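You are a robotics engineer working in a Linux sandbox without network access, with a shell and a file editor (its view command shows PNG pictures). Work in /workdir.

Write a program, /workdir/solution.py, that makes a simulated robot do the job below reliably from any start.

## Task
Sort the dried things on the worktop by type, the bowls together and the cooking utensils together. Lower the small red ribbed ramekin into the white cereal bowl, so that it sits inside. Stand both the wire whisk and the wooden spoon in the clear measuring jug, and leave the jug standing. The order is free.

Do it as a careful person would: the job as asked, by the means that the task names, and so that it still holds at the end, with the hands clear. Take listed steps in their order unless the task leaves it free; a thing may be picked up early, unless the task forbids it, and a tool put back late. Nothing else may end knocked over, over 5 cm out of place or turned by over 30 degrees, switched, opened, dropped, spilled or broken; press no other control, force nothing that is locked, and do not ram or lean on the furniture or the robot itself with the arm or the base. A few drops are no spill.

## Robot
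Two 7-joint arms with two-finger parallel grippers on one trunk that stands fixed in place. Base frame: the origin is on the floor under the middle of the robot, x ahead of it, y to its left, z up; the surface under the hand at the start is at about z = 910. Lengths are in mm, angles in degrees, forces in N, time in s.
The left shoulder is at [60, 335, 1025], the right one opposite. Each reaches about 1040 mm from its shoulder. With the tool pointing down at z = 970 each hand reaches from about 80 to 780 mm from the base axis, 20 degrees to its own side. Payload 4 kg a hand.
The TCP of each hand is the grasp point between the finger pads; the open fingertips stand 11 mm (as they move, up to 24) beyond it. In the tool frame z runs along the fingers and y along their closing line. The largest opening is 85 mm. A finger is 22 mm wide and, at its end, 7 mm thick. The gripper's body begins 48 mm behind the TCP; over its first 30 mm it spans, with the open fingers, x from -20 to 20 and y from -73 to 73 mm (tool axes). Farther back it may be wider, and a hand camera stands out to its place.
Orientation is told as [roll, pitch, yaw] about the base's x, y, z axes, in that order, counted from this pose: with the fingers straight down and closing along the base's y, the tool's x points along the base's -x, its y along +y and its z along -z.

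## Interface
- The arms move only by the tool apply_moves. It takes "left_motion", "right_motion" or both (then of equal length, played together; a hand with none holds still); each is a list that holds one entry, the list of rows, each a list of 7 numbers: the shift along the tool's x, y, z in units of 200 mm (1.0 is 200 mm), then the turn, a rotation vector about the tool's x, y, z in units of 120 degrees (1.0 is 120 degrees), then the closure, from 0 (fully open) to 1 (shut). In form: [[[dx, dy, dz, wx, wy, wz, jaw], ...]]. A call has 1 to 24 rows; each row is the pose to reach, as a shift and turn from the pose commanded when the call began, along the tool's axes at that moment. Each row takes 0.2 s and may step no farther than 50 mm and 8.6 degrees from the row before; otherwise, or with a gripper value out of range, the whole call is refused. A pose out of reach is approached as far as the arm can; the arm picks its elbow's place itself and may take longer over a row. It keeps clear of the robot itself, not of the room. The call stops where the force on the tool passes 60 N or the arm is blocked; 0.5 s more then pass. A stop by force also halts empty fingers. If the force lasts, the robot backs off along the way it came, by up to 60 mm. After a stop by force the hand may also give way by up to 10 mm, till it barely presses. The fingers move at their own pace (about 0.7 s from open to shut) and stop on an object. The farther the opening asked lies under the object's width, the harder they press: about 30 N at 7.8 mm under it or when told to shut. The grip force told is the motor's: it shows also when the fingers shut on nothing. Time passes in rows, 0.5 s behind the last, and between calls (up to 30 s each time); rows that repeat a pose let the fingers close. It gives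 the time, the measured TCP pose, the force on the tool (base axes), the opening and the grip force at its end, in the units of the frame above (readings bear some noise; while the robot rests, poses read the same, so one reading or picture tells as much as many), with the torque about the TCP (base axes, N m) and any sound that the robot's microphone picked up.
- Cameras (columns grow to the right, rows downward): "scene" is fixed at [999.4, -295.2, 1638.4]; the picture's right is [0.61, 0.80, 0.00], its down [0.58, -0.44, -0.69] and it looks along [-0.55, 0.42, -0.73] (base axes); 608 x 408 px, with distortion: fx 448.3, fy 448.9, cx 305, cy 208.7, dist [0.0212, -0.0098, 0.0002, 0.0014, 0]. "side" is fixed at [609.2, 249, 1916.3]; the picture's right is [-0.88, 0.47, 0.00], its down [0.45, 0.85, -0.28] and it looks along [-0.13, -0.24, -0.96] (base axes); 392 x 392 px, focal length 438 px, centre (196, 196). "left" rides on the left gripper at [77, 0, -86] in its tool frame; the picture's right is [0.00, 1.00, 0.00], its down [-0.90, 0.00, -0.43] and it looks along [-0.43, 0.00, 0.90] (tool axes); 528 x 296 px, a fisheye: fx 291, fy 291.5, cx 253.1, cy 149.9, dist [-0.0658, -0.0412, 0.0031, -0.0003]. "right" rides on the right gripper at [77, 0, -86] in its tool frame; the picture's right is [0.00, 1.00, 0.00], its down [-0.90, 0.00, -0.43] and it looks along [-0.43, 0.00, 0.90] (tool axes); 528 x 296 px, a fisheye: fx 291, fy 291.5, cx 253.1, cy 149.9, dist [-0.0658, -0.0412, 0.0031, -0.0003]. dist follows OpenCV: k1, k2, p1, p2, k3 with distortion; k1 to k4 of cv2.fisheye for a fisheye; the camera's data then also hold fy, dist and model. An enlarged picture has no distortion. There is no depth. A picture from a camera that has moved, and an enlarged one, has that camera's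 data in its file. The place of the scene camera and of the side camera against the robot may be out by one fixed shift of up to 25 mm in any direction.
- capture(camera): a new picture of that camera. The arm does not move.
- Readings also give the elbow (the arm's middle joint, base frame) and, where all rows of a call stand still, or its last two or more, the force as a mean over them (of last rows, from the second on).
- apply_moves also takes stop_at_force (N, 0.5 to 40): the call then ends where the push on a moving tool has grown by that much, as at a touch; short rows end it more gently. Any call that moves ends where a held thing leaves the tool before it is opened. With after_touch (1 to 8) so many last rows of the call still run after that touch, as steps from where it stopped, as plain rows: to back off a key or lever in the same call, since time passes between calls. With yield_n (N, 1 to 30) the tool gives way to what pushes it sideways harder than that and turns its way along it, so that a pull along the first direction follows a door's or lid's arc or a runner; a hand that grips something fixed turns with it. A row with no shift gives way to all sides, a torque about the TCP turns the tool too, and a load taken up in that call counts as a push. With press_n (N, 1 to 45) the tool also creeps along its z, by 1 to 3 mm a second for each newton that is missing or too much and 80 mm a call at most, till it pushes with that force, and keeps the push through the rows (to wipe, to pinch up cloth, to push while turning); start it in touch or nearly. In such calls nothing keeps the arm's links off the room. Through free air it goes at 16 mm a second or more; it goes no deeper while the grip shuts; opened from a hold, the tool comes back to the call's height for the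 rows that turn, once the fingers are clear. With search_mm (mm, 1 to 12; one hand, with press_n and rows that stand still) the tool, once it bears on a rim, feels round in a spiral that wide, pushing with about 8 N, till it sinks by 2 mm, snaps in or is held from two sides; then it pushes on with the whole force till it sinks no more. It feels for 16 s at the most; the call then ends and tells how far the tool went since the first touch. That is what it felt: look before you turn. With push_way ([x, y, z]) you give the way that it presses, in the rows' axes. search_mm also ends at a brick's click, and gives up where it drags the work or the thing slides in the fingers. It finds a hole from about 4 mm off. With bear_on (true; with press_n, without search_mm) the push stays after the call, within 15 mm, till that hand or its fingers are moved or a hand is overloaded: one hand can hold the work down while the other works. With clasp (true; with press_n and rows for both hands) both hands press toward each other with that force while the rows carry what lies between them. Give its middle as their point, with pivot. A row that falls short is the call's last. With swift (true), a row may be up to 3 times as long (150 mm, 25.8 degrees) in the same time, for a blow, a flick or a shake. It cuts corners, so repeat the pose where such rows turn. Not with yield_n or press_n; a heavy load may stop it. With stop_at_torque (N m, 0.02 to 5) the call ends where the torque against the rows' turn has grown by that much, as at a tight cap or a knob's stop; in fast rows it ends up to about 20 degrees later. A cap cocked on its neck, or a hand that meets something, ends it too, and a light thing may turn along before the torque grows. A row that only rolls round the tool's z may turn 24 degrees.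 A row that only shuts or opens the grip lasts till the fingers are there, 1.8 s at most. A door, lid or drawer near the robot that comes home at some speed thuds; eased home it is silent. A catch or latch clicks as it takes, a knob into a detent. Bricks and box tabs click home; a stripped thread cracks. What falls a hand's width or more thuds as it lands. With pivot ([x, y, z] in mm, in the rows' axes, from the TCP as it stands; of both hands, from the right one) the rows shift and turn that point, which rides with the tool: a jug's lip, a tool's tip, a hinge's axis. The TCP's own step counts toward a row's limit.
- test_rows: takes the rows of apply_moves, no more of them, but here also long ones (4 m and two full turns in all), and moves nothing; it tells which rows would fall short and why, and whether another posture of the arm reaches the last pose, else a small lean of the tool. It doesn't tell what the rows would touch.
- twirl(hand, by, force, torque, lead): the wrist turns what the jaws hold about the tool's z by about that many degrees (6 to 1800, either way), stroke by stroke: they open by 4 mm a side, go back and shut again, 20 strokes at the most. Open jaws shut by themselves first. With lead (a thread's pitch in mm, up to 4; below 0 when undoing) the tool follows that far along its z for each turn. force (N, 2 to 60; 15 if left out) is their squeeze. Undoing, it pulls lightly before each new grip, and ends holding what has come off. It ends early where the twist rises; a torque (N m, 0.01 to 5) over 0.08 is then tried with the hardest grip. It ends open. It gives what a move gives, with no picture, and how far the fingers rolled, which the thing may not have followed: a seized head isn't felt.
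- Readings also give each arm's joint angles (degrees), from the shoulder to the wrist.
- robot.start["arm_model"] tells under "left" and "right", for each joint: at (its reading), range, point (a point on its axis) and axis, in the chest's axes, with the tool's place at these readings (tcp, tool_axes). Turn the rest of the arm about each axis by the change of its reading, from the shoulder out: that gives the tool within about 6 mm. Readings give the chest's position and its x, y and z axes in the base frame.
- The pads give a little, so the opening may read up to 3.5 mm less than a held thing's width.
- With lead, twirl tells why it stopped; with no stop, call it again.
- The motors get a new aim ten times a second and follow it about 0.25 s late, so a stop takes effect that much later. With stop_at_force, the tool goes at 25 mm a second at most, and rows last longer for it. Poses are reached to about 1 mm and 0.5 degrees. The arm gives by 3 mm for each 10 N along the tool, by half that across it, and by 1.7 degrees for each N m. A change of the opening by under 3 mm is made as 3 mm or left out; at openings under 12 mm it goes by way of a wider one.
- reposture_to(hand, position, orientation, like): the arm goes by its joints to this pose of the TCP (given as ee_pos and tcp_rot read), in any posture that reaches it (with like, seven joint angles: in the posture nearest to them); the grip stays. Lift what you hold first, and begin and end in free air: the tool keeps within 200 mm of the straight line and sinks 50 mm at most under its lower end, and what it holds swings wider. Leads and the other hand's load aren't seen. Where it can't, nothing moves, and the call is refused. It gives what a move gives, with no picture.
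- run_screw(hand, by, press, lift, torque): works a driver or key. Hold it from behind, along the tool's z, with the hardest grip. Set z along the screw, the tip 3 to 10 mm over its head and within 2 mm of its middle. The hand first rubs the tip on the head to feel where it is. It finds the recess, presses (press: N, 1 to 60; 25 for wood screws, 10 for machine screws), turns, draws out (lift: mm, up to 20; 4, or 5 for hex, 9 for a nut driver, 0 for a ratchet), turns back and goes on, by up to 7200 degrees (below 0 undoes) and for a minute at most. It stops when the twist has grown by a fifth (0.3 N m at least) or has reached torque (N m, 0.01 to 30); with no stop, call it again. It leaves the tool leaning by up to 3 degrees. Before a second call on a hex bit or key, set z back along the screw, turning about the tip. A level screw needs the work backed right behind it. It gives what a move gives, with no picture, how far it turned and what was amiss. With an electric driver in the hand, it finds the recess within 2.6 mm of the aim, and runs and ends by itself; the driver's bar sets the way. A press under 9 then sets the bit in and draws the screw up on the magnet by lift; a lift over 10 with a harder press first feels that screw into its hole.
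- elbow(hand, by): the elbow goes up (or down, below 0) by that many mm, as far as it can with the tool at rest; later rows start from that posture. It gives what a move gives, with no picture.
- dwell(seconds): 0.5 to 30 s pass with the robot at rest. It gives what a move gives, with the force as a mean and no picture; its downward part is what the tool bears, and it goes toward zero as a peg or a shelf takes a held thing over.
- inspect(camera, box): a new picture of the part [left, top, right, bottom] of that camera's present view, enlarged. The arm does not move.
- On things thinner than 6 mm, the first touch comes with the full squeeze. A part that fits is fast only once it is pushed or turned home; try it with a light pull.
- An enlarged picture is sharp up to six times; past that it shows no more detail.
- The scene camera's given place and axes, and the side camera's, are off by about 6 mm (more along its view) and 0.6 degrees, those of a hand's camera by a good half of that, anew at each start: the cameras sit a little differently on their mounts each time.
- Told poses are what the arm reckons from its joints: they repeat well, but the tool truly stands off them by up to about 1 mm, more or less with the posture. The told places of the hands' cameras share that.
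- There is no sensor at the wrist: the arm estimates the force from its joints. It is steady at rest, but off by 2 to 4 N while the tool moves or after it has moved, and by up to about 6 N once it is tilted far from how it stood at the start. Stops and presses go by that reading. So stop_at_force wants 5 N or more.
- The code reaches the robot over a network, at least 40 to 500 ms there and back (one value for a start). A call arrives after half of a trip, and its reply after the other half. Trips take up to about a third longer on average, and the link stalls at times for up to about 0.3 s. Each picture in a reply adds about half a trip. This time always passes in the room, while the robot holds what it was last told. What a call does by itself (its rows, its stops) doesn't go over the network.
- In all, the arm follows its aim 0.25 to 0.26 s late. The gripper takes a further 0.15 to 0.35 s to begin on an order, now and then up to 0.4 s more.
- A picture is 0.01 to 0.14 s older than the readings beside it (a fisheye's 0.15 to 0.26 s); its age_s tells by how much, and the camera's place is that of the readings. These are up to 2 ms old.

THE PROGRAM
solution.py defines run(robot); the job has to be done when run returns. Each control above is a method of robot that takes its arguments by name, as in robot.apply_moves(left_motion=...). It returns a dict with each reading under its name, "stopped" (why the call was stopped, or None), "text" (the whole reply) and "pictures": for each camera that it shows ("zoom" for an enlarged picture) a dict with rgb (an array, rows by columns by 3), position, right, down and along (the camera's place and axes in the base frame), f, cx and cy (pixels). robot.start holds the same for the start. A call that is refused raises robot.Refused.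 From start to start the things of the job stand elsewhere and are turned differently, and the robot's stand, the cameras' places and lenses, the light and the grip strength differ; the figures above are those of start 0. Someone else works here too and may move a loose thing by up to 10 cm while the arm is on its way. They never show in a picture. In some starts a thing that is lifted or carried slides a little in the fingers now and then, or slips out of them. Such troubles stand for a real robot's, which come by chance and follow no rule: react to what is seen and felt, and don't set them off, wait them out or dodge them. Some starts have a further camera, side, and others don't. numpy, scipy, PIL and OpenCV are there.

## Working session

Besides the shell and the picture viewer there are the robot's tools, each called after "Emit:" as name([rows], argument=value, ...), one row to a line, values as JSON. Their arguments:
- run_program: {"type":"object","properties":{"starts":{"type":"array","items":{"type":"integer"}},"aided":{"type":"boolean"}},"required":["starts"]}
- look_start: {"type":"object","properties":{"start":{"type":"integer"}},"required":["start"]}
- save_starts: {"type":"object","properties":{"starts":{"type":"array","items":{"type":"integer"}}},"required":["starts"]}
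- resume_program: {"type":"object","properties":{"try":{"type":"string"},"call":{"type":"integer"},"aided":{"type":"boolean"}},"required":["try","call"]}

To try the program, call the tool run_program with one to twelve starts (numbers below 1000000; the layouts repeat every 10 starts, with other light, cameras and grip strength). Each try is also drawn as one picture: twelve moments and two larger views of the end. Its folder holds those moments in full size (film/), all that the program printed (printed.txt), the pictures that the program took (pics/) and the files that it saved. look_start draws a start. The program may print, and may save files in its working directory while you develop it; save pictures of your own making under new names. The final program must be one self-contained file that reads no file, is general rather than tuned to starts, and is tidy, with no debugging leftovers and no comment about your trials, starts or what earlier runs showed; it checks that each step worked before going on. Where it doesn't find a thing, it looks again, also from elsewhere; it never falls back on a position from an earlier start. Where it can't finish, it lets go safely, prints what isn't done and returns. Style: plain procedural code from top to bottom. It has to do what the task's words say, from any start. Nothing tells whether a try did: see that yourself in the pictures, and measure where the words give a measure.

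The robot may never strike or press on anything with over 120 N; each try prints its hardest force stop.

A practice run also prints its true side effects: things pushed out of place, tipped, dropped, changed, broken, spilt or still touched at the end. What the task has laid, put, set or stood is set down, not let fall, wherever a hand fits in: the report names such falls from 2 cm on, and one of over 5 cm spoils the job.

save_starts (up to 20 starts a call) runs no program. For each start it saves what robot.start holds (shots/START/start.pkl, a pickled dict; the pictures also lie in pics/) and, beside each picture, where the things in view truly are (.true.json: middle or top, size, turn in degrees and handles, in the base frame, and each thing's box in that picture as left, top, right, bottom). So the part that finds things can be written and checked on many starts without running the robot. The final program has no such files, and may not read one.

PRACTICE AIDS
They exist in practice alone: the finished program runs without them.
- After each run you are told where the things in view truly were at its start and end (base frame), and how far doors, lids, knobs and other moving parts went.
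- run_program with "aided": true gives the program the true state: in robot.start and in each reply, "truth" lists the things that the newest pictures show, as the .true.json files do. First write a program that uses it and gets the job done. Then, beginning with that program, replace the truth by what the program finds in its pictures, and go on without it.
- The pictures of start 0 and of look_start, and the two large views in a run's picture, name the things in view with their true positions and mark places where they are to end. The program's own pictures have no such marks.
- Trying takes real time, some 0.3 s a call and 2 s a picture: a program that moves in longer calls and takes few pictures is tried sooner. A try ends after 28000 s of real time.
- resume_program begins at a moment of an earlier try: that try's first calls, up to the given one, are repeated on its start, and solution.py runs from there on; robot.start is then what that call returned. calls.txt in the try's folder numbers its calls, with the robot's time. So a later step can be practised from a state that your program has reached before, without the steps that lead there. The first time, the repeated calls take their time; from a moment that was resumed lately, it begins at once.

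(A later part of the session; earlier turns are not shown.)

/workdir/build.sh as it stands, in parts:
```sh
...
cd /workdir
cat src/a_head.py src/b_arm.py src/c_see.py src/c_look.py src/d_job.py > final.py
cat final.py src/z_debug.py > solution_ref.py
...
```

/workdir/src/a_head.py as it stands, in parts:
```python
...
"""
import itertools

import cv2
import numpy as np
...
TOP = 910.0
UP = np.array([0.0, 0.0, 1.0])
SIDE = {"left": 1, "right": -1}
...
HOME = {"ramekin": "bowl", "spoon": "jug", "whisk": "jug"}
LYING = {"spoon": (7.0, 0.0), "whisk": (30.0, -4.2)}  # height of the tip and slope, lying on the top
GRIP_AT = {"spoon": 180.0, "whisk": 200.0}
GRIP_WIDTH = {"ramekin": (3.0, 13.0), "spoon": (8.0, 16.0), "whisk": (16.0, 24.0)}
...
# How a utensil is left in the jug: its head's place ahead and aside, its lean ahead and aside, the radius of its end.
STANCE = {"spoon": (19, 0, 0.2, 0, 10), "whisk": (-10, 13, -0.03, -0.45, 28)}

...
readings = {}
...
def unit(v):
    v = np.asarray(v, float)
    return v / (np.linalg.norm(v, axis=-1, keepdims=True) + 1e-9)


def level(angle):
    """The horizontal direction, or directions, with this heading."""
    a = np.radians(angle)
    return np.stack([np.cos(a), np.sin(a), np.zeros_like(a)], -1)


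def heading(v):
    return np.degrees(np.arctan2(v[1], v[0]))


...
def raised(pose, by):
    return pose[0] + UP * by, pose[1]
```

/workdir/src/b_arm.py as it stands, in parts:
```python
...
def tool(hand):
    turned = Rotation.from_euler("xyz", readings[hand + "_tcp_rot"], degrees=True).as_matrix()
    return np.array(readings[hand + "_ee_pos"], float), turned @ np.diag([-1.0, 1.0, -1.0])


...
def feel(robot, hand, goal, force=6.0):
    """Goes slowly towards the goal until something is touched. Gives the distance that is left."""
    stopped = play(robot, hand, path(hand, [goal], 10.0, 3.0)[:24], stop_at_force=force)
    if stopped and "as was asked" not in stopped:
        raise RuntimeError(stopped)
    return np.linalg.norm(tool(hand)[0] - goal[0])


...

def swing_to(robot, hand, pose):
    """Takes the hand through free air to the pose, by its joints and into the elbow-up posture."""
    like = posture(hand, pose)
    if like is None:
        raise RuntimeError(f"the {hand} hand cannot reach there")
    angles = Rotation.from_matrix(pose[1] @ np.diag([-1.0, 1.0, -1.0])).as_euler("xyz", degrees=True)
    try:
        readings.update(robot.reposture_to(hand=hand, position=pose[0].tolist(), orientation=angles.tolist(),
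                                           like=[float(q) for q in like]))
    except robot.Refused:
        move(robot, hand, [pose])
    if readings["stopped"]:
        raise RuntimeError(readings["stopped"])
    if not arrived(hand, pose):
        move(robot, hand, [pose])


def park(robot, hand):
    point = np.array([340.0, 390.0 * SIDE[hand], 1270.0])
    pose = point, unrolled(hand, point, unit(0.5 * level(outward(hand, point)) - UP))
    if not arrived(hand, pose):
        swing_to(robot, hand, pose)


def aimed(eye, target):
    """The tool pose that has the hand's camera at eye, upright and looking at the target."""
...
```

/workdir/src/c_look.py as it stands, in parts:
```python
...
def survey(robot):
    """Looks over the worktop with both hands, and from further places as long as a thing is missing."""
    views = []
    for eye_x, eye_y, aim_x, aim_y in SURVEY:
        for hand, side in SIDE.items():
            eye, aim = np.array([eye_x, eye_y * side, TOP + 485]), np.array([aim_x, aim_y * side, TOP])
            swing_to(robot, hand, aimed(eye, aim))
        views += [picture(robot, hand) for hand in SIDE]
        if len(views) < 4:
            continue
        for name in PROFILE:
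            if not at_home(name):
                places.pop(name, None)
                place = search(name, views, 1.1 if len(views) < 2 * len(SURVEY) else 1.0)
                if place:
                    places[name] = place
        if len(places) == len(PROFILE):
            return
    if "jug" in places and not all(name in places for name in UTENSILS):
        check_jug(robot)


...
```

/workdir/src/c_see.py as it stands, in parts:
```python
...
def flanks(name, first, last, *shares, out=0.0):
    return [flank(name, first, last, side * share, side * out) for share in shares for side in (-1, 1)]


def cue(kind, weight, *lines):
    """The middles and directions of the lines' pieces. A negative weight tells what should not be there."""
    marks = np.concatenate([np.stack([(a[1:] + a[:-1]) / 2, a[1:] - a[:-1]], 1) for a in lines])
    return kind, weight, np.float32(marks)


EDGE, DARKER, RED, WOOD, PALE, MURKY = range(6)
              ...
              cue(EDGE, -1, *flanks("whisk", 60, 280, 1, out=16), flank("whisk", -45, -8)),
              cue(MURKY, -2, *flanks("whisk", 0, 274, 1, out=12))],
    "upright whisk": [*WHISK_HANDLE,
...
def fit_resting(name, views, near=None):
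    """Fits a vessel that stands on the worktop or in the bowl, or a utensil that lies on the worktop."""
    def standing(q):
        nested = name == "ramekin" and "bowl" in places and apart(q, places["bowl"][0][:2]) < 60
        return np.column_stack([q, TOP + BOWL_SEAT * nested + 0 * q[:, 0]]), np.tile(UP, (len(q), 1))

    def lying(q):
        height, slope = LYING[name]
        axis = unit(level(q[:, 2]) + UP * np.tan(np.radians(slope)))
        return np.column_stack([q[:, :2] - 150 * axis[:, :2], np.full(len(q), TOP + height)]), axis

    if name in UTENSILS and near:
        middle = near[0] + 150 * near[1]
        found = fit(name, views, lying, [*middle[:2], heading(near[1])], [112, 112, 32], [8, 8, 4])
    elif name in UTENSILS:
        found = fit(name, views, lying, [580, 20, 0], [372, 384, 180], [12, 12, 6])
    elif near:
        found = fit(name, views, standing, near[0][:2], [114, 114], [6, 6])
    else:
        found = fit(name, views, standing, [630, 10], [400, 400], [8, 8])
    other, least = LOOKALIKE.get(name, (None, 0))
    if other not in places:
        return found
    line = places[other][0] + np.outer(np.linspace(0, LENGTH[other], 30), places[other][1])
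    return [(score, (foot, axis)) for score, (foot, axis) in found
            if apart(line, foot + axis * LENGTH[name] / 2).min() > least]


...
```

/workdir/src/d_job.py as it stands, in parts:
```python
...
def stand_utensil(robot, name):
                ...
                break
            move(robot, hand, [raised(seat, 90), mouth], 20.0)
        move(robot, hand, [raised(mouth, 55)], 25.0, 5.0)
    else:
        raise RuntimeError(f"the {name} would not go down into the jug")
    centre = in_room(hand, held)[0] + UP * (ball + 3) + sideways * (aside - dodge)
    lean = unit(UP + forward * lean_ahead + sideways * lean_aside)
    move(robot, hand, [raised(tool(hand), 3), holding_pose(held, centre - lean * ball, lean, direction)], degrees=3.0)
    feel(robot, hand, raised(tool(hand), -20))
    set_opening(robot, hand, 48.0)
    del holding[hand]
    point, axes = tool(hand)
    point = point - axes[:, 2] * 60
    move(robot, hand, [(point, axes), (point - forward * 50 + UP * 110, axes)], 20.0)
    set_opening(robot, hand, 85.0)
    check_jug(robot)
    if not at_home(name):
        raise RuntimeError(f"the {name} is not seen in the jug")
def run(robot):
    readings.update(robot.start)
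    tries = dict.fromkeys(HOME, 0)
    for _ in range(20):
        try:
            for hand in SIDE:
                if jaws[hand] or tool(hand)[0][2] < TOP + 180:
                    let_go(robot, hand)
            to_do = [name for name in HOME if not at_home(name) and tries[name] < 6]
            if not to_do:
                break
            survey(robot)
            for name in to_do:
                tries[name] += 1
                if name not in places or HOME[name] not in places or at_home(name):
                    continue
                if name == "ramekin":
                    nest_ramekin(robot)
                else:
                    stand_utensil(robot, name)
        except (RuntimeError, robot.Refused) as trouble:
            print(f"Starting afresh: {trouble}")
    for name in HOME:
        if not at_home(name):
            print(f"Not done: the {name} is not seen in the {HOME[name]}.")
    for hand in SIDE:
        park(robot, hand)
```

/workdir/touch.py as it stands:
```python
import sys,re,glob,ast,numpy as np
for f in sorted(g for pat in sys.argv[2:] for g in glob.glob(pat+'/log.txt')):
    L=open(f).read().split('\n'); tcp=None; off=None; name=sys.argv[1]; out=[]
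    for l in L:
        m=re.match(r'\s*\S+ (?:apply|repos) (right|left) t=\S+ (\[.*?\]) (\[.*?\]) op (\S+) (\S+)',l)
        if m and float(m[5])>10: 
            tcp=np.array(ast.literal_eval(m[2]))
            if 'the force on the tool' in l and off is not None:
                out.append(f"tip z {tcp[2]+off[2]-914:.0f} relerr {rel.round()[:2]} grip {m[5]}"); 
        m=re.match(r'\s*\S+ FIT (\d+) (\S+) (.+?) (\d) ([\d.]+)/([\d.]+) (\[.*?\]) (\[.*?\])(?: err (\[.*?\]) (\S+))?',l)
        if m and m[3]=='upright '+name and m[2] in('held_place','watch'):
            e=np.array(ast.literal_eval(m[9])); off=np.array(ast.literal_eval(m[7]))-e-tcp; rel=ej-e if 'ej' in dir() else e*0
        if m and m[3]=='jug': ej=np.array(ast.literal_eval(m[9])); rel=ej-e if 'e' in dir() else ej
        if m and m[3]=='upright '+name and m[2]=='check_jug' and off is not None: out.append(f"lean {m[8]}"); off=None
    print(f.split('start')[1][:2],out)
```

```bash
cd /workdir && grep -n "PRINT" runs/009_start36/log.txt | head -3; awk '$1>165 && $1<290' runs/009_start36/log.txt | cut -c1-210 | sed 's/\[0.0, 0.0, 1.0\] //' | head -60; python3 touch.py spoon 'runs/009_*'
```

```text
69: 188.7 PRINT Starting afresh: stopped in row 12 (right hand): the held thing left the tool; the commanded pose is now the measured one
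103: 296.0 PRINT Starting afresh: the left hand fell short
107: 298.5 PRINT Starting afresh: the left hand fell short
 167.8 FIT 17 check_jug jug 2 0.65/0.35 [892.0, -28.0, 910.0] err [6.0, 5.0, 0.0] 0.0
 167.8 FIT 17 check_jug upright spoon 2 0.71/0.22 [900.0, -27.0, 915.0] [0.27, 0.11, 0.96] err [13.0, 6.0, 1.0] 2.3
 167.8 repos right t=173.9 [425.0, -215.2, 1136.0] [16, 9, -2, 80, 0, 91, 161] op 85.2 0.1  
 173.9 apply right t=175.4 [424.6, -216.6, 1054.9] [15, 11, -2, 93, 0, 76, 161] op 85.2 0.2  
 175.4 FIT 18 look_again whisk 1 0.58/0.29 [621.0, -218.0, 940.0] [-1.0, -0.01, -0.07] err [-3.0, 3.0, -0.0] 0.5
 175.4 apply right t=177.9 [421.5, -219.1, 990.5] [14, 13, -3, 102, 1, 65, 163] op 45.2 0.1  
 177.9 FIT 19 look_again whisk 1 0.51/0.34 [623.0, -218.0, 940.0] [-1.0, -0.01, -0.07] err [-1.0, 3.0, -0.0] 0.5
 177.9 apply right t=180.4 [423.6, -219.8, 990.8] [14, 13, -3, 102, 1, 65, 163] op 45.2 0.1  
 180.4 apply right t=183.4 [423.1, -219.3, 935.3] [14, 17, -4, 108, 2, 54, 162] op 45.2 0.0  
 183.4 apply right t=185.4 [423.1, -219.4, 935.5] [14, 17, -4, 108, 2, 54, 162] op 20.0 28.8  
 185.4 apply right t=188.7 [422.9, -219.5, 1135.1] [13, 9, -5, 81, 1, 90, 163] op 0.0 20.7 stopped in row 12 (right hand): the held thing left the tool; the commanded ['heard: thud']
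 188.7 PRINT Starting afresh: stopped in row 12 (right hand): the held thing left the tool; the commanded pose is now the measured one
 188.7 apply right t=189.7 [422.9, -219.5, 1135.0] [13, 9, -5, 80, 1, 90, 163] op 0.0 20.7  
 189.7 apply right t=191.3 [422.8, -219.5, 1135.0] [13, 9, -5, 80, 1, 90, 163] op 40.0 0.0  
 191.3 apply right t=193.2 [422.8, -219.4, 1135.0] [13, 9, -5, 80, 1, 90, 163] op 85.2 0.0  
 193.2 repos left t=196.2 [354.4, 127.4, 1282.5] [36, -13, -1, 82, 4, 81, -18] op 85.2 0.2  
 196.2 repos right t=206.3 [354.5, -127.1, 1282.9] [34, -13, -2, 81, 3, 81, -18] op 85.2 0.1  
 206.3 repos left t=209.8 [600.5, 131.3, 1279.5] [22, 8, 1, 70, 2, 59, -9] op 85.2 0.0  
 209.8 repos right t=212.1 [600.9, -132.1, 1280.1] [25, 8, 5, 71, 0, 59, -8] op 85.2 0.1  
 212.1 FIT 23 survey bowl 4 0.70/0.42 [638.0, 92.0, 910.0] err [0.0, 0.0, 0.0] 0.0
 212.1 FIT 23 survey jug 4 0.58/0.35 [888.0, -32.0, 910.0] err [2.0, 1.0, 0.0] 0.0
 212.1 FIT 23 survey whisk 4 0.38/0.37 [303.0, 238.0, 940.0] [1.0, 0.07, -0.07] err [-234.0, 671.0, 34.0] 135.4
 212.1 repos left t=223.6 [433.7, 302.8, 1280.8] [12, -12, -3, 83, 15, 77, -22] op 85.2 0.0  
 223.6 repos right t=225.7 [433.9, -302.7, 1281.0] [13, -12, -2, 83, 14, 78, -22] op 85.2 0.1  
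 225.7 FIT 25 survey bowl 6 0.71/0.47 [637.0, 93.0, 910.0] err [-1.0, 1.0, 0.0] 0.0
 225.7 FIT 25 survey jug 6 0.60/0.37 [889.0, -32.0, 910.0] err [3.0, 1.0, 0.0] 0.0
 225.7 FIT 25 survey whisk 6 0.40/0.39 [537.0, -435.0, 940.0] [-0.71, 0.7, -0.07] err [0.0, -3.0, 34.0] 8.4
 225.7 repos left t=240.5 [590.6, 251.2, 1284.2] [11, -6, 3, 94, -1, 33, -1] op 85.2 0.0  
 240.5 repos right t=243.8 [590.9, -251.7, 1283.6] [12, -5, 4, 94, 0, 34, -2] op 85.2 0.0  
 243.8 FIT 27 survey bowl 8 0.72/0.47 [637.0, 93.0, 910.0] err [-1.0, 1.0, 0.0] 0.0
 243.8 FIT 27 survey jug 8 0.64/0.37 [888.0, -33.0, 910.0] err [2.0, 0.0, 0.0] 0.0
 243.8 FIT 27 survey whisk 8 0.40/0.39 [537.0, -435.0, 940.0] [-0.71, 0.7, -0.07] err [0.0, -3.0, 34.0] 8.4
 243.8 repos left t=260.9 [339.9, 390.2, 1270.1] [-10, -20, 2, 86, 0, 87, 1] op 85.2 0.0  
 260.9 repos right t=265.1 [551.6, -152.0, 1270.2] [15, -8, -7, 128, -10, -28, 2] op 85.2 0.1  
 265.1 repos right t=271.4 [662.6, -301.3, 1270.6] [-65, 37, -64, 90, -67, 46, 96] op 85.2 0.0  
 271.4 FIT 29 check_jug jug 2 0.68/0.37 [891.0, -29.0, 910.0] err [5.0, 4.0, 0.0] 0.0
 271.4 FIT 29 check_jug upright spoon 2 0.71/0.33 [899.0, -26.0, 915.0] [0.27, 0.1, 0.96] err [13.0, 7.0, 1.0] 2.4
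 271.4 FIT 29 check_jug upright whisk 2 0.28/0.27 [892.0, -28.0, 915.0] [0.38, 0.12, 0.92] err [355.0, 404.0, 9.0] 98.6
 271.4 repos right t=287.3 [543.6, 33.1, 1269.6] [102, 33, 57, 89, 70, 55, -104] op 85.2 0.0  
 287.3 FIT 30 check_jug jug 3 0.62/0.31 [890.0, -31.0, 910.0] err [4.0, 2.0, 0.0] 0.0
 287.3 FIT 30 check_jug upright spoon 3 0.65/0.22 [897.0, -31.0, 915.0] [0.27, 0.12, 0.96] err [11.0, 3.0, 1.0] 2.2
 287.3 FIT 30 check_jug upright whisk 3 0.27/0.24 [888.0, -27.0, 915.0] [0.31, 0.04, 0.95] err [351.0, 406.0, 9.0] 98.6
 287.3 REFUSED reposture_to survey it found no way there; nothing moved
 287.3 apply left t=295.0 [351.1, 172.8, 1280.2] [0, -16, -18, 82, -7, 84, -5] op 85.2 0.1  ['left hand out of reach, approached as far as the arm can: row 7 (row 7: the arm would meet the other arm; short by 1
25 ['tip z -0 relerr [-9. -3.] grip 40.3', 'tip z -2 relerr [-9. -3.] grip 40.0', 'lean [0.51, 0.29, 0.81]']
28 ['tip z 0 relerr [ 2. -1.] grip 31.9', 'tip z -1 relerr [ 2. -1.] grip 31.9', 'lean [0.27, 0.1, 0.96]']
32 ['tip z 1 relerr [-8.  1.] grip 24.8', 'tip z -1 relerr [-8.  1.] grip 25.0', 'lean [0.56, 0.14, 0.82]']
33 ['tip z 0 relerr [-6. -2.] grip 36.6', 'tip z -2 relerr [-6. -2.] grip 37.1', 'lean [0.51, 0.17, 0.84]']
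34 ['tip z 6 relerr [-5.  2.] grip 29.4', 'tip z -1 relerr [-5.  2.] grip 29.9', 'lean [0.6, 0.06, 0.79]']
35 ['tip z -0 relerr [-5.  1.] grip 34.9', 'tip z -3 relerr [-5.  1.] grip 34.9', 'lean [0.53, 0.29, 0.8]']
36 ['tip z 0 relerr [-7.  5.] grip 28.7', 'tip z -2 relerr [-7.  5.] grip 28.2', 'lean [0.27, 0.11, 0.96]']
37 ['tip z 1 relerr [-3.  1.] grip 28.9', 'tip z -1 relerr [-3.  1.] grip 28.5', 'lean [0.52, 0.13, 0.85]']
38 ['tip z -0 relerr [-2. -7.] grip 37.0', 'tip z -2 relerr [-2. -7.] grip 36.8', 'lean [0.51, 0.19, 0.84]']
39 ['tip z 6 relerr [-6.  4.] grip 21.8', 'tip z 4 relerr [-6.  4.] grip 21.9', 'lean [0.52, 0.25, 0.82]']
40 ['tip z 1 relerr [-7. -3.] grip 26.2', 'tip z -2 relerr [-7. -3.] grip 26.4', 'lean [0.51, 0.23, 0.83]']
41 ['tip z -0 relerr [-8. -3.] grip 29.1', 'tip z -2 relerr [-8. -3.] grip 28.6', 'lean [0.54, 0.19, 0.82]']
```

View /workdir/runs/009_start36/film.png

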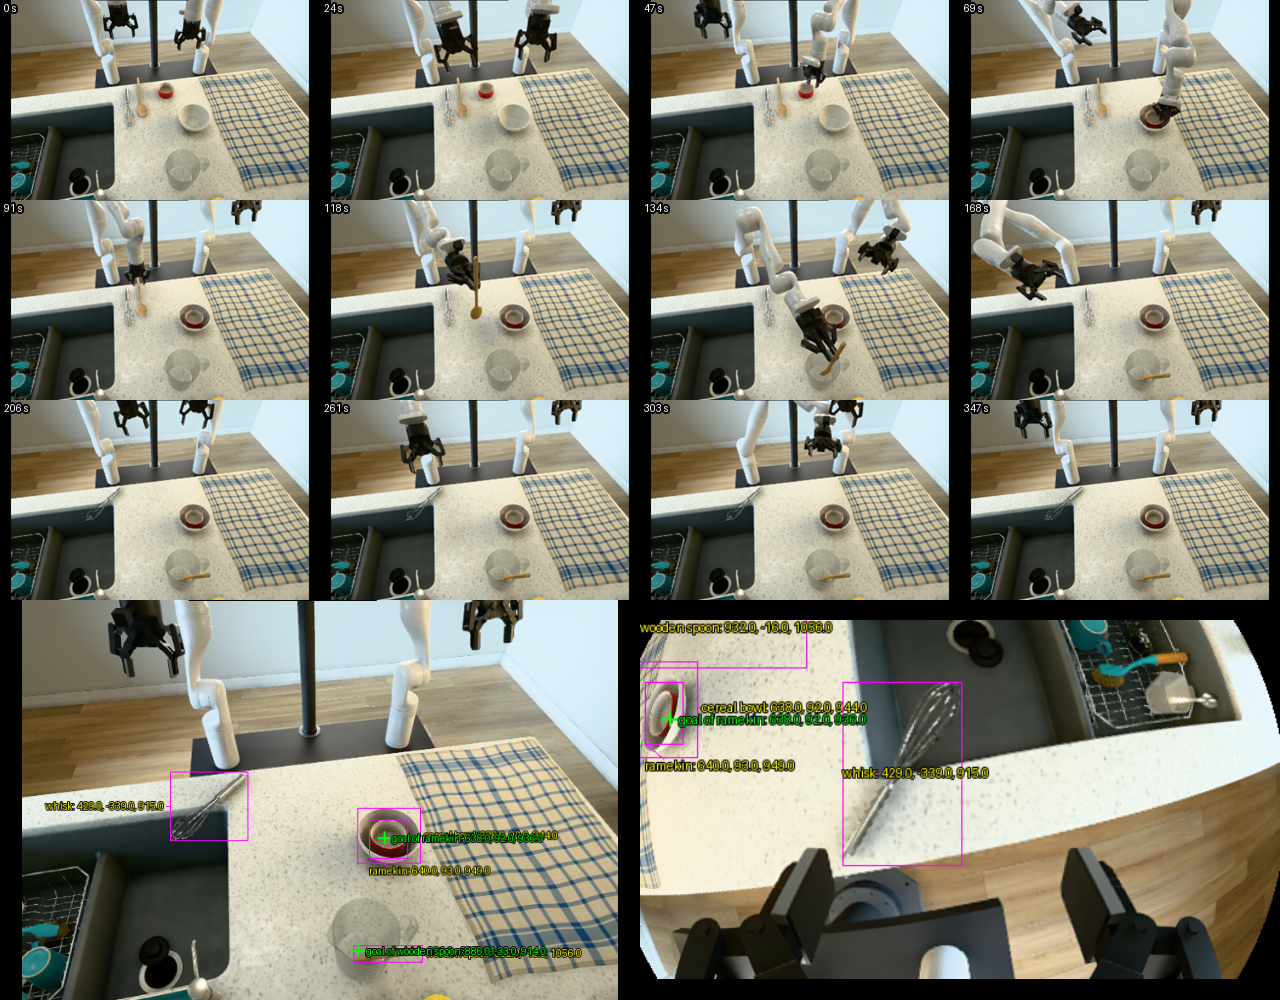

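```bash
cd /workdir && python3 - <<'E'
def sub(f, a, b, n=1):
    s=open(f).read(); assert s.count(a)>=1, (f,a); open(f,'w').write(s.replace(a,b))
A,B,C,L,D='src/a_head.py','src/b_arm.py','src/c_see.py','src/c_look.py','src/d_job.py'
sub(A,'import itertools\n','import itertools\nimport warnings\n')
sub(A,'''LYING = {"spoon": (7.0, 0.0), "whisk": (30.0, -4.2)}  # height of the tip and slope, lying on the top
''','''# A lying utensil: its height 230 mm from the tip, and its slope on the flat and with its head over an edge.
LYING = {"spoon": (7.0, 0.0, 0.0), "whisk": (13.0, -4.2, 6.0)}
''')
sub(A,'"spoon": (19, 0, 0.2, 0, 10)','"spoon": (26, 0, 0.17, 0, 10)')
sub(C,'''        height, slope = LYING[name]
        axis = unit(level(q[:, 2]) + UP * np.tan(np.radians(slope)))
        return np.column_stack([q[:, :2] - 150 * axis[:, :2], np.full(len(q), TOP + height)]), axis
''','''        height, flat, overhanging = LYING[name]
        axis = unit(level(q[:, 2]) + UP * np.tan(np.radians(np.clip(flat + q[:, 3:], flat, overhanging))))
        return np.column_stack([q[:, :2] - 150 * axis[:, :2], TOP + height - 230 * axis[:, 2]]), axis
''')
sub(C,'[*middle[:2], heading(near[1])], [112, 112, 32], [8, 8, 4])','[*middle[:2], heading(near[1]), 0], [112, 112, 32, 0], [8, 8, 4, 4])')
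sub(C,'[580, 20, 0], [372, 384, 180], [12, 12, 6])','[560, -10, 0, 0], [384, 420, 180, 0], [12, 12, 6, 4])')
sub(C,'cue(MURKY, -2, *flanks("whisk", 0, 274, 1, out=12))','cue(MURKY, -2, *flanks("whisk", 180, 274, 1, out=12))')
sub(D,'    feel(robot, hand, raised(tool(hand), -20))\n','')
sub(B,'''def swing_to''','''def in_turn():
    """The hands, first the one that is more in the other's way."""
    return sorted(SIDE, key=lambda hand: SIDE[hand] * tool(hand)[0][1])


def swing_to''')
sub(L,'''        for hand, side in SIDE.items():
            eye, aim = np.array([eye_x, eye_y * side, TOP + 485]), np.array([aim_x, aim_y * side, TOP])
            swing_to(robot, hand, aimed(eye, aim))
''','''        for hand in in_turn():
            eye, aim = np.array([[eye_x, eye_y, TOP + 485], [aim_x, aim_y, TOP]]) * [1, SIDE[hand], 1]
            swing_to(robot, hand, aimed(eye, aim))
''')
sub(D,'''    for hand in SIDE:
        park(robot, hand)''','''    for hand in in_turn():
        park(robot, hand)''')
sub(D,'''    readings.update(robot.start)
''','''    warnings.filterwarnings("ignore", "Gimbal lock")
    readings.update(robot.start)
''')
E
./build.sh; export OMP_NUM_THREADS=1; time python3 ev4.py survey whisk 'runs/00[78]_start?[3-7]' 'runs/009_start3[3-9]'; time python3 ev4.py near whisk 'runs/00[78]_*'
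```

```text
984 solution.py
['survey', 'whisk'] 26 T [0.36 0.51 0.53] F [0.42 0.45 0.45] err [  5.  11. 580.]
    [3.600e-01 3.900e-01 5.802e+02] 36#23 [([301.0, 240.0, 928.0], 3)]
    [0.53 0.44 5.94] 34#3 [([243.0, -151.0, 900.0], 5)]
    [ 0.5   0.42 11.74] 36#27 [([499.0, 240.0, 899.0], 1)]
    [0.53 0.45 1.83] 33#7 [([829.0, -271.0, 910.0], -84)]
['near', 'whisk'] 49 T [0.34 0.43 0.54] F [0.32 0.35 0.39] err [ 4.  8. 12.]
    [0.34 0.27 2.87] 29#27 [([211.0, -66.0, 940.0], -6)]
    [0.34 0.27 3.51] 29#26 [([211.0, -66.0, 940.0], -6)]
    [0.44 0.35 1.4 ] 23#28 [([557.0, -83.0, 940.0], 168)]
    [ 0.38  0.3  12.18] 29#25 [([293.0, -102.0, 940.0], 0)]
real	2m32.616s
user	4m36.606s
sys	0m1.695s

real	0m36.344s
user	1m5.469s
sys	0m1.166s
```

```bash
cd /workdir && ls && cat build.sh && wc -l src/*.py && cat src/a_head.py src/b_arm.py
```

```text
aided1.py
base.py
build.sh
data.py
ev.py
ev1.py
ev2.py
ev3.py
ev4.py
final.py
mont.py
pics
runs
shots
showp.py
solution.py
solution_ref.py
src
src_v2
src_v3
start0
stats.py
sweep.py
tmp
touch.py
troubles.py
vis0.py
vis1.py
#!/bin/bash
cd /workdir
cat src/a_head.py src/b_arm.py src/c_see.py src/c_look.py src/d_job.py > final.py
cat final.py src/z_debug.py > solution_ref.py
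if [ "$1" = final ]; then cp final.py solution.py; else cp solution_ref.py solution.py; fi
python3 -c "import solution" && awk 'length>120{print FILENAME": "FNR}' final.py; wc -l solution.py
  110 src/a_head.py
  186 src/b_arm.py
  141 src/c_look.py
  218 src/c_see.py
  239 src/d_job.py
   90 src/z_debug.py
  984 total
"""Nests the ramekin in the cereal bowl and stands the spoon and the whisk in the measuring jug.

Lengths are in mm and angles in degrees. A tool pose is (point, 3x3 axes). The place of a thing is
(foot, axis): the middle of a vessel's underside and its up direction, or the tip of a utensil's
head and the direction towards its handle.
"""
import itertools
import warnings

import cv2
import numpy as np
from scipy.ndimage import maximum_filter
from scipy.spatial.transform import Rotation

TOP = 910.0
UP = np.array([0.0, 0.0, 1.0])
SIDE = {"left": 1, "right": -1}
OTHER = {"left": "right", "right": "left"}
SHOULDER = {hand: np.array([60.0, 335.0 * side, 1025.0]) for hand, side in SIDE.items()}
UPPER_ARM, FOREARM, WRIST = 420.0, 315.0, 310.0
FINGERTIP = 24.0
EYE = np.array([77.0, 0.0, -86.0])
EYE_AXES = np.array([[0, 1, 0], [-0.902, 0, -0.432], [-0.432, 0, 0.902]]).T

# Outlines: radius against distance along the axis.
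PROFILE = {
    "bowl": np.array([[0, 36], [15, 52], [34, 65], [52, 72], [68, 75]]),
    "jug": np.array([[0, 49], [72, 54], [145, 58.5]]),
    "ramekin": np.array([[0, 42], [23, 43.5], [46, 45]]),
    "spoon": np.array([[0, 0], [3, 9], [10, 16], [22, 22], [42, 24], [60, 22], [75, 16], [88, 6], [299, 6.3]]),
    "whisk": np.array([[0, 0], [3, 8], [10, 16], [22, 23], [38, 26], [55, 25.5], [80, 20.5], [105, 13.5],
                       [130, 8.5], [160, 4.5], [166, 9.5], [220, 9.5], [274, 9.5]]),
}
LENGTH = {name: outline[-1, 0] for name, outline in PROFILE.items()}
UTENSILS = ("spoon", "whisk")
HOME = {"ramekin": "bowl", "spoon": "jug", "whisk": "jug"}
# A lying utensil: its height 230 mm from the tip, and its slope on the flat and with its head over an edge.
LYING = {"spoon": (7.0, 0.0, 0.0), "whisk": (13.0, -4.2, 6.0)}
GRIP_AT = {"spoon": 180.0, "whisk": 200.0}
GRIP_WIDTH = {"ramekin": (3.0, 13.0), "spoon": (8.0, 16.0), "whisk": (16.0, 24.0)}
JUG_FLOOR = 4.0
BOWL_SEAT = 15.0

# How a utensil is left in the jug: its head's place ahead and aside, its lean ahead and aside, the radius of its end.
STANCE = {"spoon": (26, 0, 0.17, 0, 10), "whisk": (-10, 13, -0.03, -0.45, 28)}

# Where the left camera looks over the worktop from, and what it aims at (x, y, x, y). The right one mirrors it.
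SURVEY = ((380, 130, 400, 70), (600, 140, 740, 70), (450, 300, 520, 330), (560, 260, 860, 200))

# What a thing may be mistaken for, and how near to that thing's axis its own middle cannot be.
LOOKALIKE = {"jug": ("bowl", 110), "whisk": ("spoon", 25)}

# The least scores that count as a sighting.
SURE_AFAR = {"bowl": 0.42, "jug": 0.38, "ramekin": 0.38, "spoon": 0.5, "whisk": 0.44}
SURE_NEAR = {"bowl": 0.4, "jug": 0.42, "ramekin": 0.38, "spoon": 0.43, "whisk": 0.38}
SURE_UPRIGHT = {"ramekin": 0.4, "spoon": 0.42, "whisk": 0.37}

readings = {}
jaws = {"left": 0.0, "right": 0.0}
places = {}
holding = {}


# Geometry

def unit(v):
    v = np.asarray(v, float)
    return v / (np.linalg.norm(v, axis=-1, keepdims=True) + 1e-9)


def level(angle):
    """The horizontal direction, or directions, with this heading."""
    a = np.radians(angle)
    return np.stack([np.cos(a), np.sin(a), np.zeros_like(a)], -1)


def heading(v):
    return np.degrees(np.arctan2(v[1], v[0]))


def wrap(angle):
    return (angle + 180) % 360 - 180


def angle_between(a, b):
    return np.degrees(np.arccos(np.clip(unit(a) @ unit(b), -1, 1)))


def apart(a, b):
    """Horizontal distance."""
    return np.linalg.norm((a - b)[..., :2], axis=-1)


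def turn(axis, angle):
    return Rotation.from_rotvec(unit(axis) * angle, degrees=True).as_matrix()


def turn_vector(a, b):
    """The turn from axes a to axes b, told in a."""
    return Rotation.from_matrix(a.T @ b).as_rotvec(degrees=True)


def frame(z, x):
    """Axes with this z, and x as near to the given one as it can be."""
    y = unit(np.cross(z, x))
    return np.column_stack([np.cross(y, unit(z)), y, unit(z)])


def raised(pose, by):
    return pose[0] + UP * by, pose[1]


# Moving the arms

def tool(hand):
    turned = Rotation.from_euler("xyz", readings[hand + "_tcp_rot"], degrees=True).as_matrix()
    return np.array(readings[hand + "_ee_pos"], float), turned @ np.diag([-1.0, 1.0, -1.0])


def in_tool(hand, place):
    point, axes = tool(hand)
    return axes.T @ (place[0] - point), axes.T @ place[1]


def in_room(hand, held):
    point, axes = tool(hand)
    return point + axes @ held[0], axes @ held[1]


def outward(hand, point):
    return heading(point - SHOULDER[hand])


def unrolled(hand, point, z):
    """The tool's axes for pointing along z with the last joint near the middle of its range."""
    return turn(np.cross(-UP, z), angle_between(-UP, z)) @ frame(-UP, level(outward(hand, point)))


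def roll_of(hand, pose):
    return heading(unrolled(hand, pose[0], pose[1][:, 2]).T @ pose[1][:, 0])


def posture(hand, pose):
    """Joint angles near to those that give this pose with the elbow up, or None if it is out of reach."""
    span = pose[0] - WRIST * pose[1][:, 2] - SHOULDER[hand]
    length = np.linalg.norm(span)
    if not 275 < length < 722:
        return None
    lift = np.degrees(np.arccos((UPPER_ARM ** 2 + length ** 2 - FOREARM ** 2) / (2 * UPPER_ARM * length)))
    across = np.cross(UP, level(heading(span)))
    upper = turn(across, -lift) @ unit(span)
    fore = span - UPPER_ARM * upper
    if angle_between(fore, pose[1][:, 2]) > 113:
        return None
    pitch = np.degrees(np.arctan2(np.cross(unit(fore), pose[1][:, 2]) @ across, unit(fore) @ pose[1][:, 2]))
    return [-SIDE[hand] * heading(span), angle_between(UP, span) - lift, 0, angle_between(upper, fore), 0, pitch,
            np.clip(SIDE[hand] * roll_of(hand, pose), -170, 170)]


def path(hand, way, step, degrees):
    """Closely spaced poses from the present one through the way, never rolling past the last joint's end."""
    start = tool(hand)
    roll = roll_of(hand, start)
    joint = SIDE[hand] * readings[hand + "_joint angles"][6]
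    if abs(roll) > 120 and abs(joint) > 120:
        roll = joint + wrap(roll - joint)
    poses = []
    for goal in way:
        change = roll_of(hand, goal) - roll
        if abs(wrap(change)) < 40 and abs(roll + wrap(change)) < 190:
            change = wrap(change)
        z, z_goal = start[1][:, 2], goal[1][:, 2]
        count, excess = 1, 1.0
        while excess >= 1:
            count = int(np.ceil(count * excess))
            leg = []
            for t in np.linspace(0, 1, count + 1):
                point = start[0] + (goal[0] - start[0]) * t
                pointing = turn(np.cross(z, z_goal), angle_between(z, z_goal) * t) @ z
                leg.append((point, unrolled(hand, point, pointing) @ turn(UP, roll + change * t)))
            excess = max([abs(change) / count / 90] + [
                max(np.linalg.norm(b[0] - a[0]) / step, np.linalg.norm(turn_vector(a[1], b[1])) / degrees)
                for a, b in zip(leg, leg[1:])]) * 1.001
        poses += leg[1:]
        start, roll = goal, roll + change
    return poses


def play(robot, hand, poses, **options):
    """One call that runs through these poses. Gives the reason why it was stopped, if it was."""
    point, axes = tool(hand)
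    rows = [np.r_[axes.T @ (p - point) / 200, turn_vector(axes, a) / 120, jaws[hand]].tolist() for p, a in poses]
    readings.update(robot.apply_moves(**{hand + "_motion": [rows]}, **options))
    return readings["stopped"]


def arrived(hand, pose):
    point, axes = tool(hand)
    return np.linalg.norm(point - pose[0]) < 6 and np.linalg.norm(turn_vector(axes, pose[1])) < 2.5


def move(robot, hand, way, step=35.0, degrees=7.0):
    poses = path(hand, way, step, degrees)
    for part in np.array_split(np.arange(len(poses)), np.ceil(len(poses) / 24)):
        stopped = play(robot, hand, [poses[i] for i in part])
        if stopped:
            raise RuntimeError(stopped)
    if not arrived(hand, way[-1]):
        play(robot, hand, path(hand, way[-1:], step, degrees)[:24])
        if not arrived(hand, way[-1]):
            raise RuntimeError(f"the {hand} hand fell short")


def rise_to(robot, hand, height):
    """Lifts the hand straight off, and then draws it in as far as the arm's length demands."""
    by = height - tool(hand)[0][2]
    if by > 3:
        point, axes = raised(tool(hand), by)
        goals = [(point - level(outward(hand, point)) * inward, axes) for inward in range(0, 200, 20)]
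        goal = next((pose for pose in goals if posture(hand, pose)), goals[0])
        move(robot, hand, [raised(tool(hand), min(by, 35)), goal], step=20.0)


def feel(robot, hand, goal, force=6.0):
    """Goes slowly towards the goal until something is touched. Gives the distance that is left."""
    stopped = play(robot, hand, path(hand, [goal], 10.0, 3.0)[:24], stop_at_force=force)
    if stopped and "as was asked" not in stopped:
        raise RuntimeError(stopped)
    return np.linalg.norm(tool(hand)[0] - goal[0])


def set_opening(robot, hand, opening):
    jaws[hand] = 1 - opening / 85
    play(robot, hand, [tool(hand)])
    return readings[hand + "_opening"]


def in_turn():
    """The hands, first the one that is more in the other's way."""
    return sorted(SIDE, key=lambda hand: SIDE[hand] * tool(hand)[0][1])


def swing_to(robot, hand, pose):
    """Takes the hand through free air to the pose, by its joints and into the elbow-up posture."""
    like = posture(hand, pose)
    if like is None:
        raise RuntimeError(f"the {hand} hand cannot reach there")
    angles = Rotation.from_matrix(pose[1] @ np.diag([-1.0, 1.0, -1.0])).as_euler("xyz", degrees=True)
    try:
        readings.update(robot.reposture_to(hand=hand, position=pose[0].tolist(), orientation=angles.tolist(),
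                                           like=[float(q) for q in like]))
    except robot.Refused:
        move(robot, hand, [pose])
    if readings["stopped"]:
        raise RuntimeError(readings["stopped"])
    if not arrived(hand, pose):
        move(robot, hand, [pose])


def park(robot, hand):
    point = np.array([340.0, 390.0 * SIDE[hand], 1270.0])
    pose = point, unrolled(hand, point, unit(0.5 * level(outward(hand, point)) - UP))
    if not arrived(hand, pose):
        swing_to(robot, hand, pose)


def aimed(eye, target):
    """The tool pose that has the hand's camera at eye, upright and looking at the target."""
    along = unit(target - eye)
    down = frame(along, -UP - 0.3 * level(0))[:, 0]
    axes = np.column_stack([np.cross(down, along), down, along]) @ np.linalg.inv(EYE_AXES)
    axes = frame(axes[:, 2], axes[:, 0])
    return eye - axes @ EYE, axes


def clearance(poses, opening, ignore=(), load=()):
    """The least gap between the hand, with the balls of its load, and the known things."""
    half = opening / 2
    balls = [[0, 0, -63, 24], [77, 0, -102, 24], [0, 0, -120, 40], [30, 0, -180, 65], [0, 0, -245, 48],
             [0, 0, -310, 55], *load]
    for side in (-1, 1):
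        balls += [[0, side * (half + 1), 12, 11], [0, side * (half + 17), -25, 16], [0, side * 45, -63, 24]]
    balls = np.array(balls, float)
    centres = np.array([point + balls[:, :3] @ axes.T for point, axes in poses])
    least = np.inf
    for name, (foot, axis) in places.items():
        if name in ignore:
            continue
        along = np.linspace(0, LENGTH[name], 20)
        discs = [[130, 102], [145, 72]] if name == "jug" else zip(along, np.interp(along, *PROFILE[name].T))
        for s, radius in discs:
            middle = foot + s * axis + UP * radius * (1 - abs(axis[2]))
            beside = np.maximum(apart(centres, middle) - radius, 0)
            above = np.maximum(centres[..., 2] - middle[2], 0)
            least = min(least, (np.hypot(beside, above) - balls[:, 3]).min())
    return least
```

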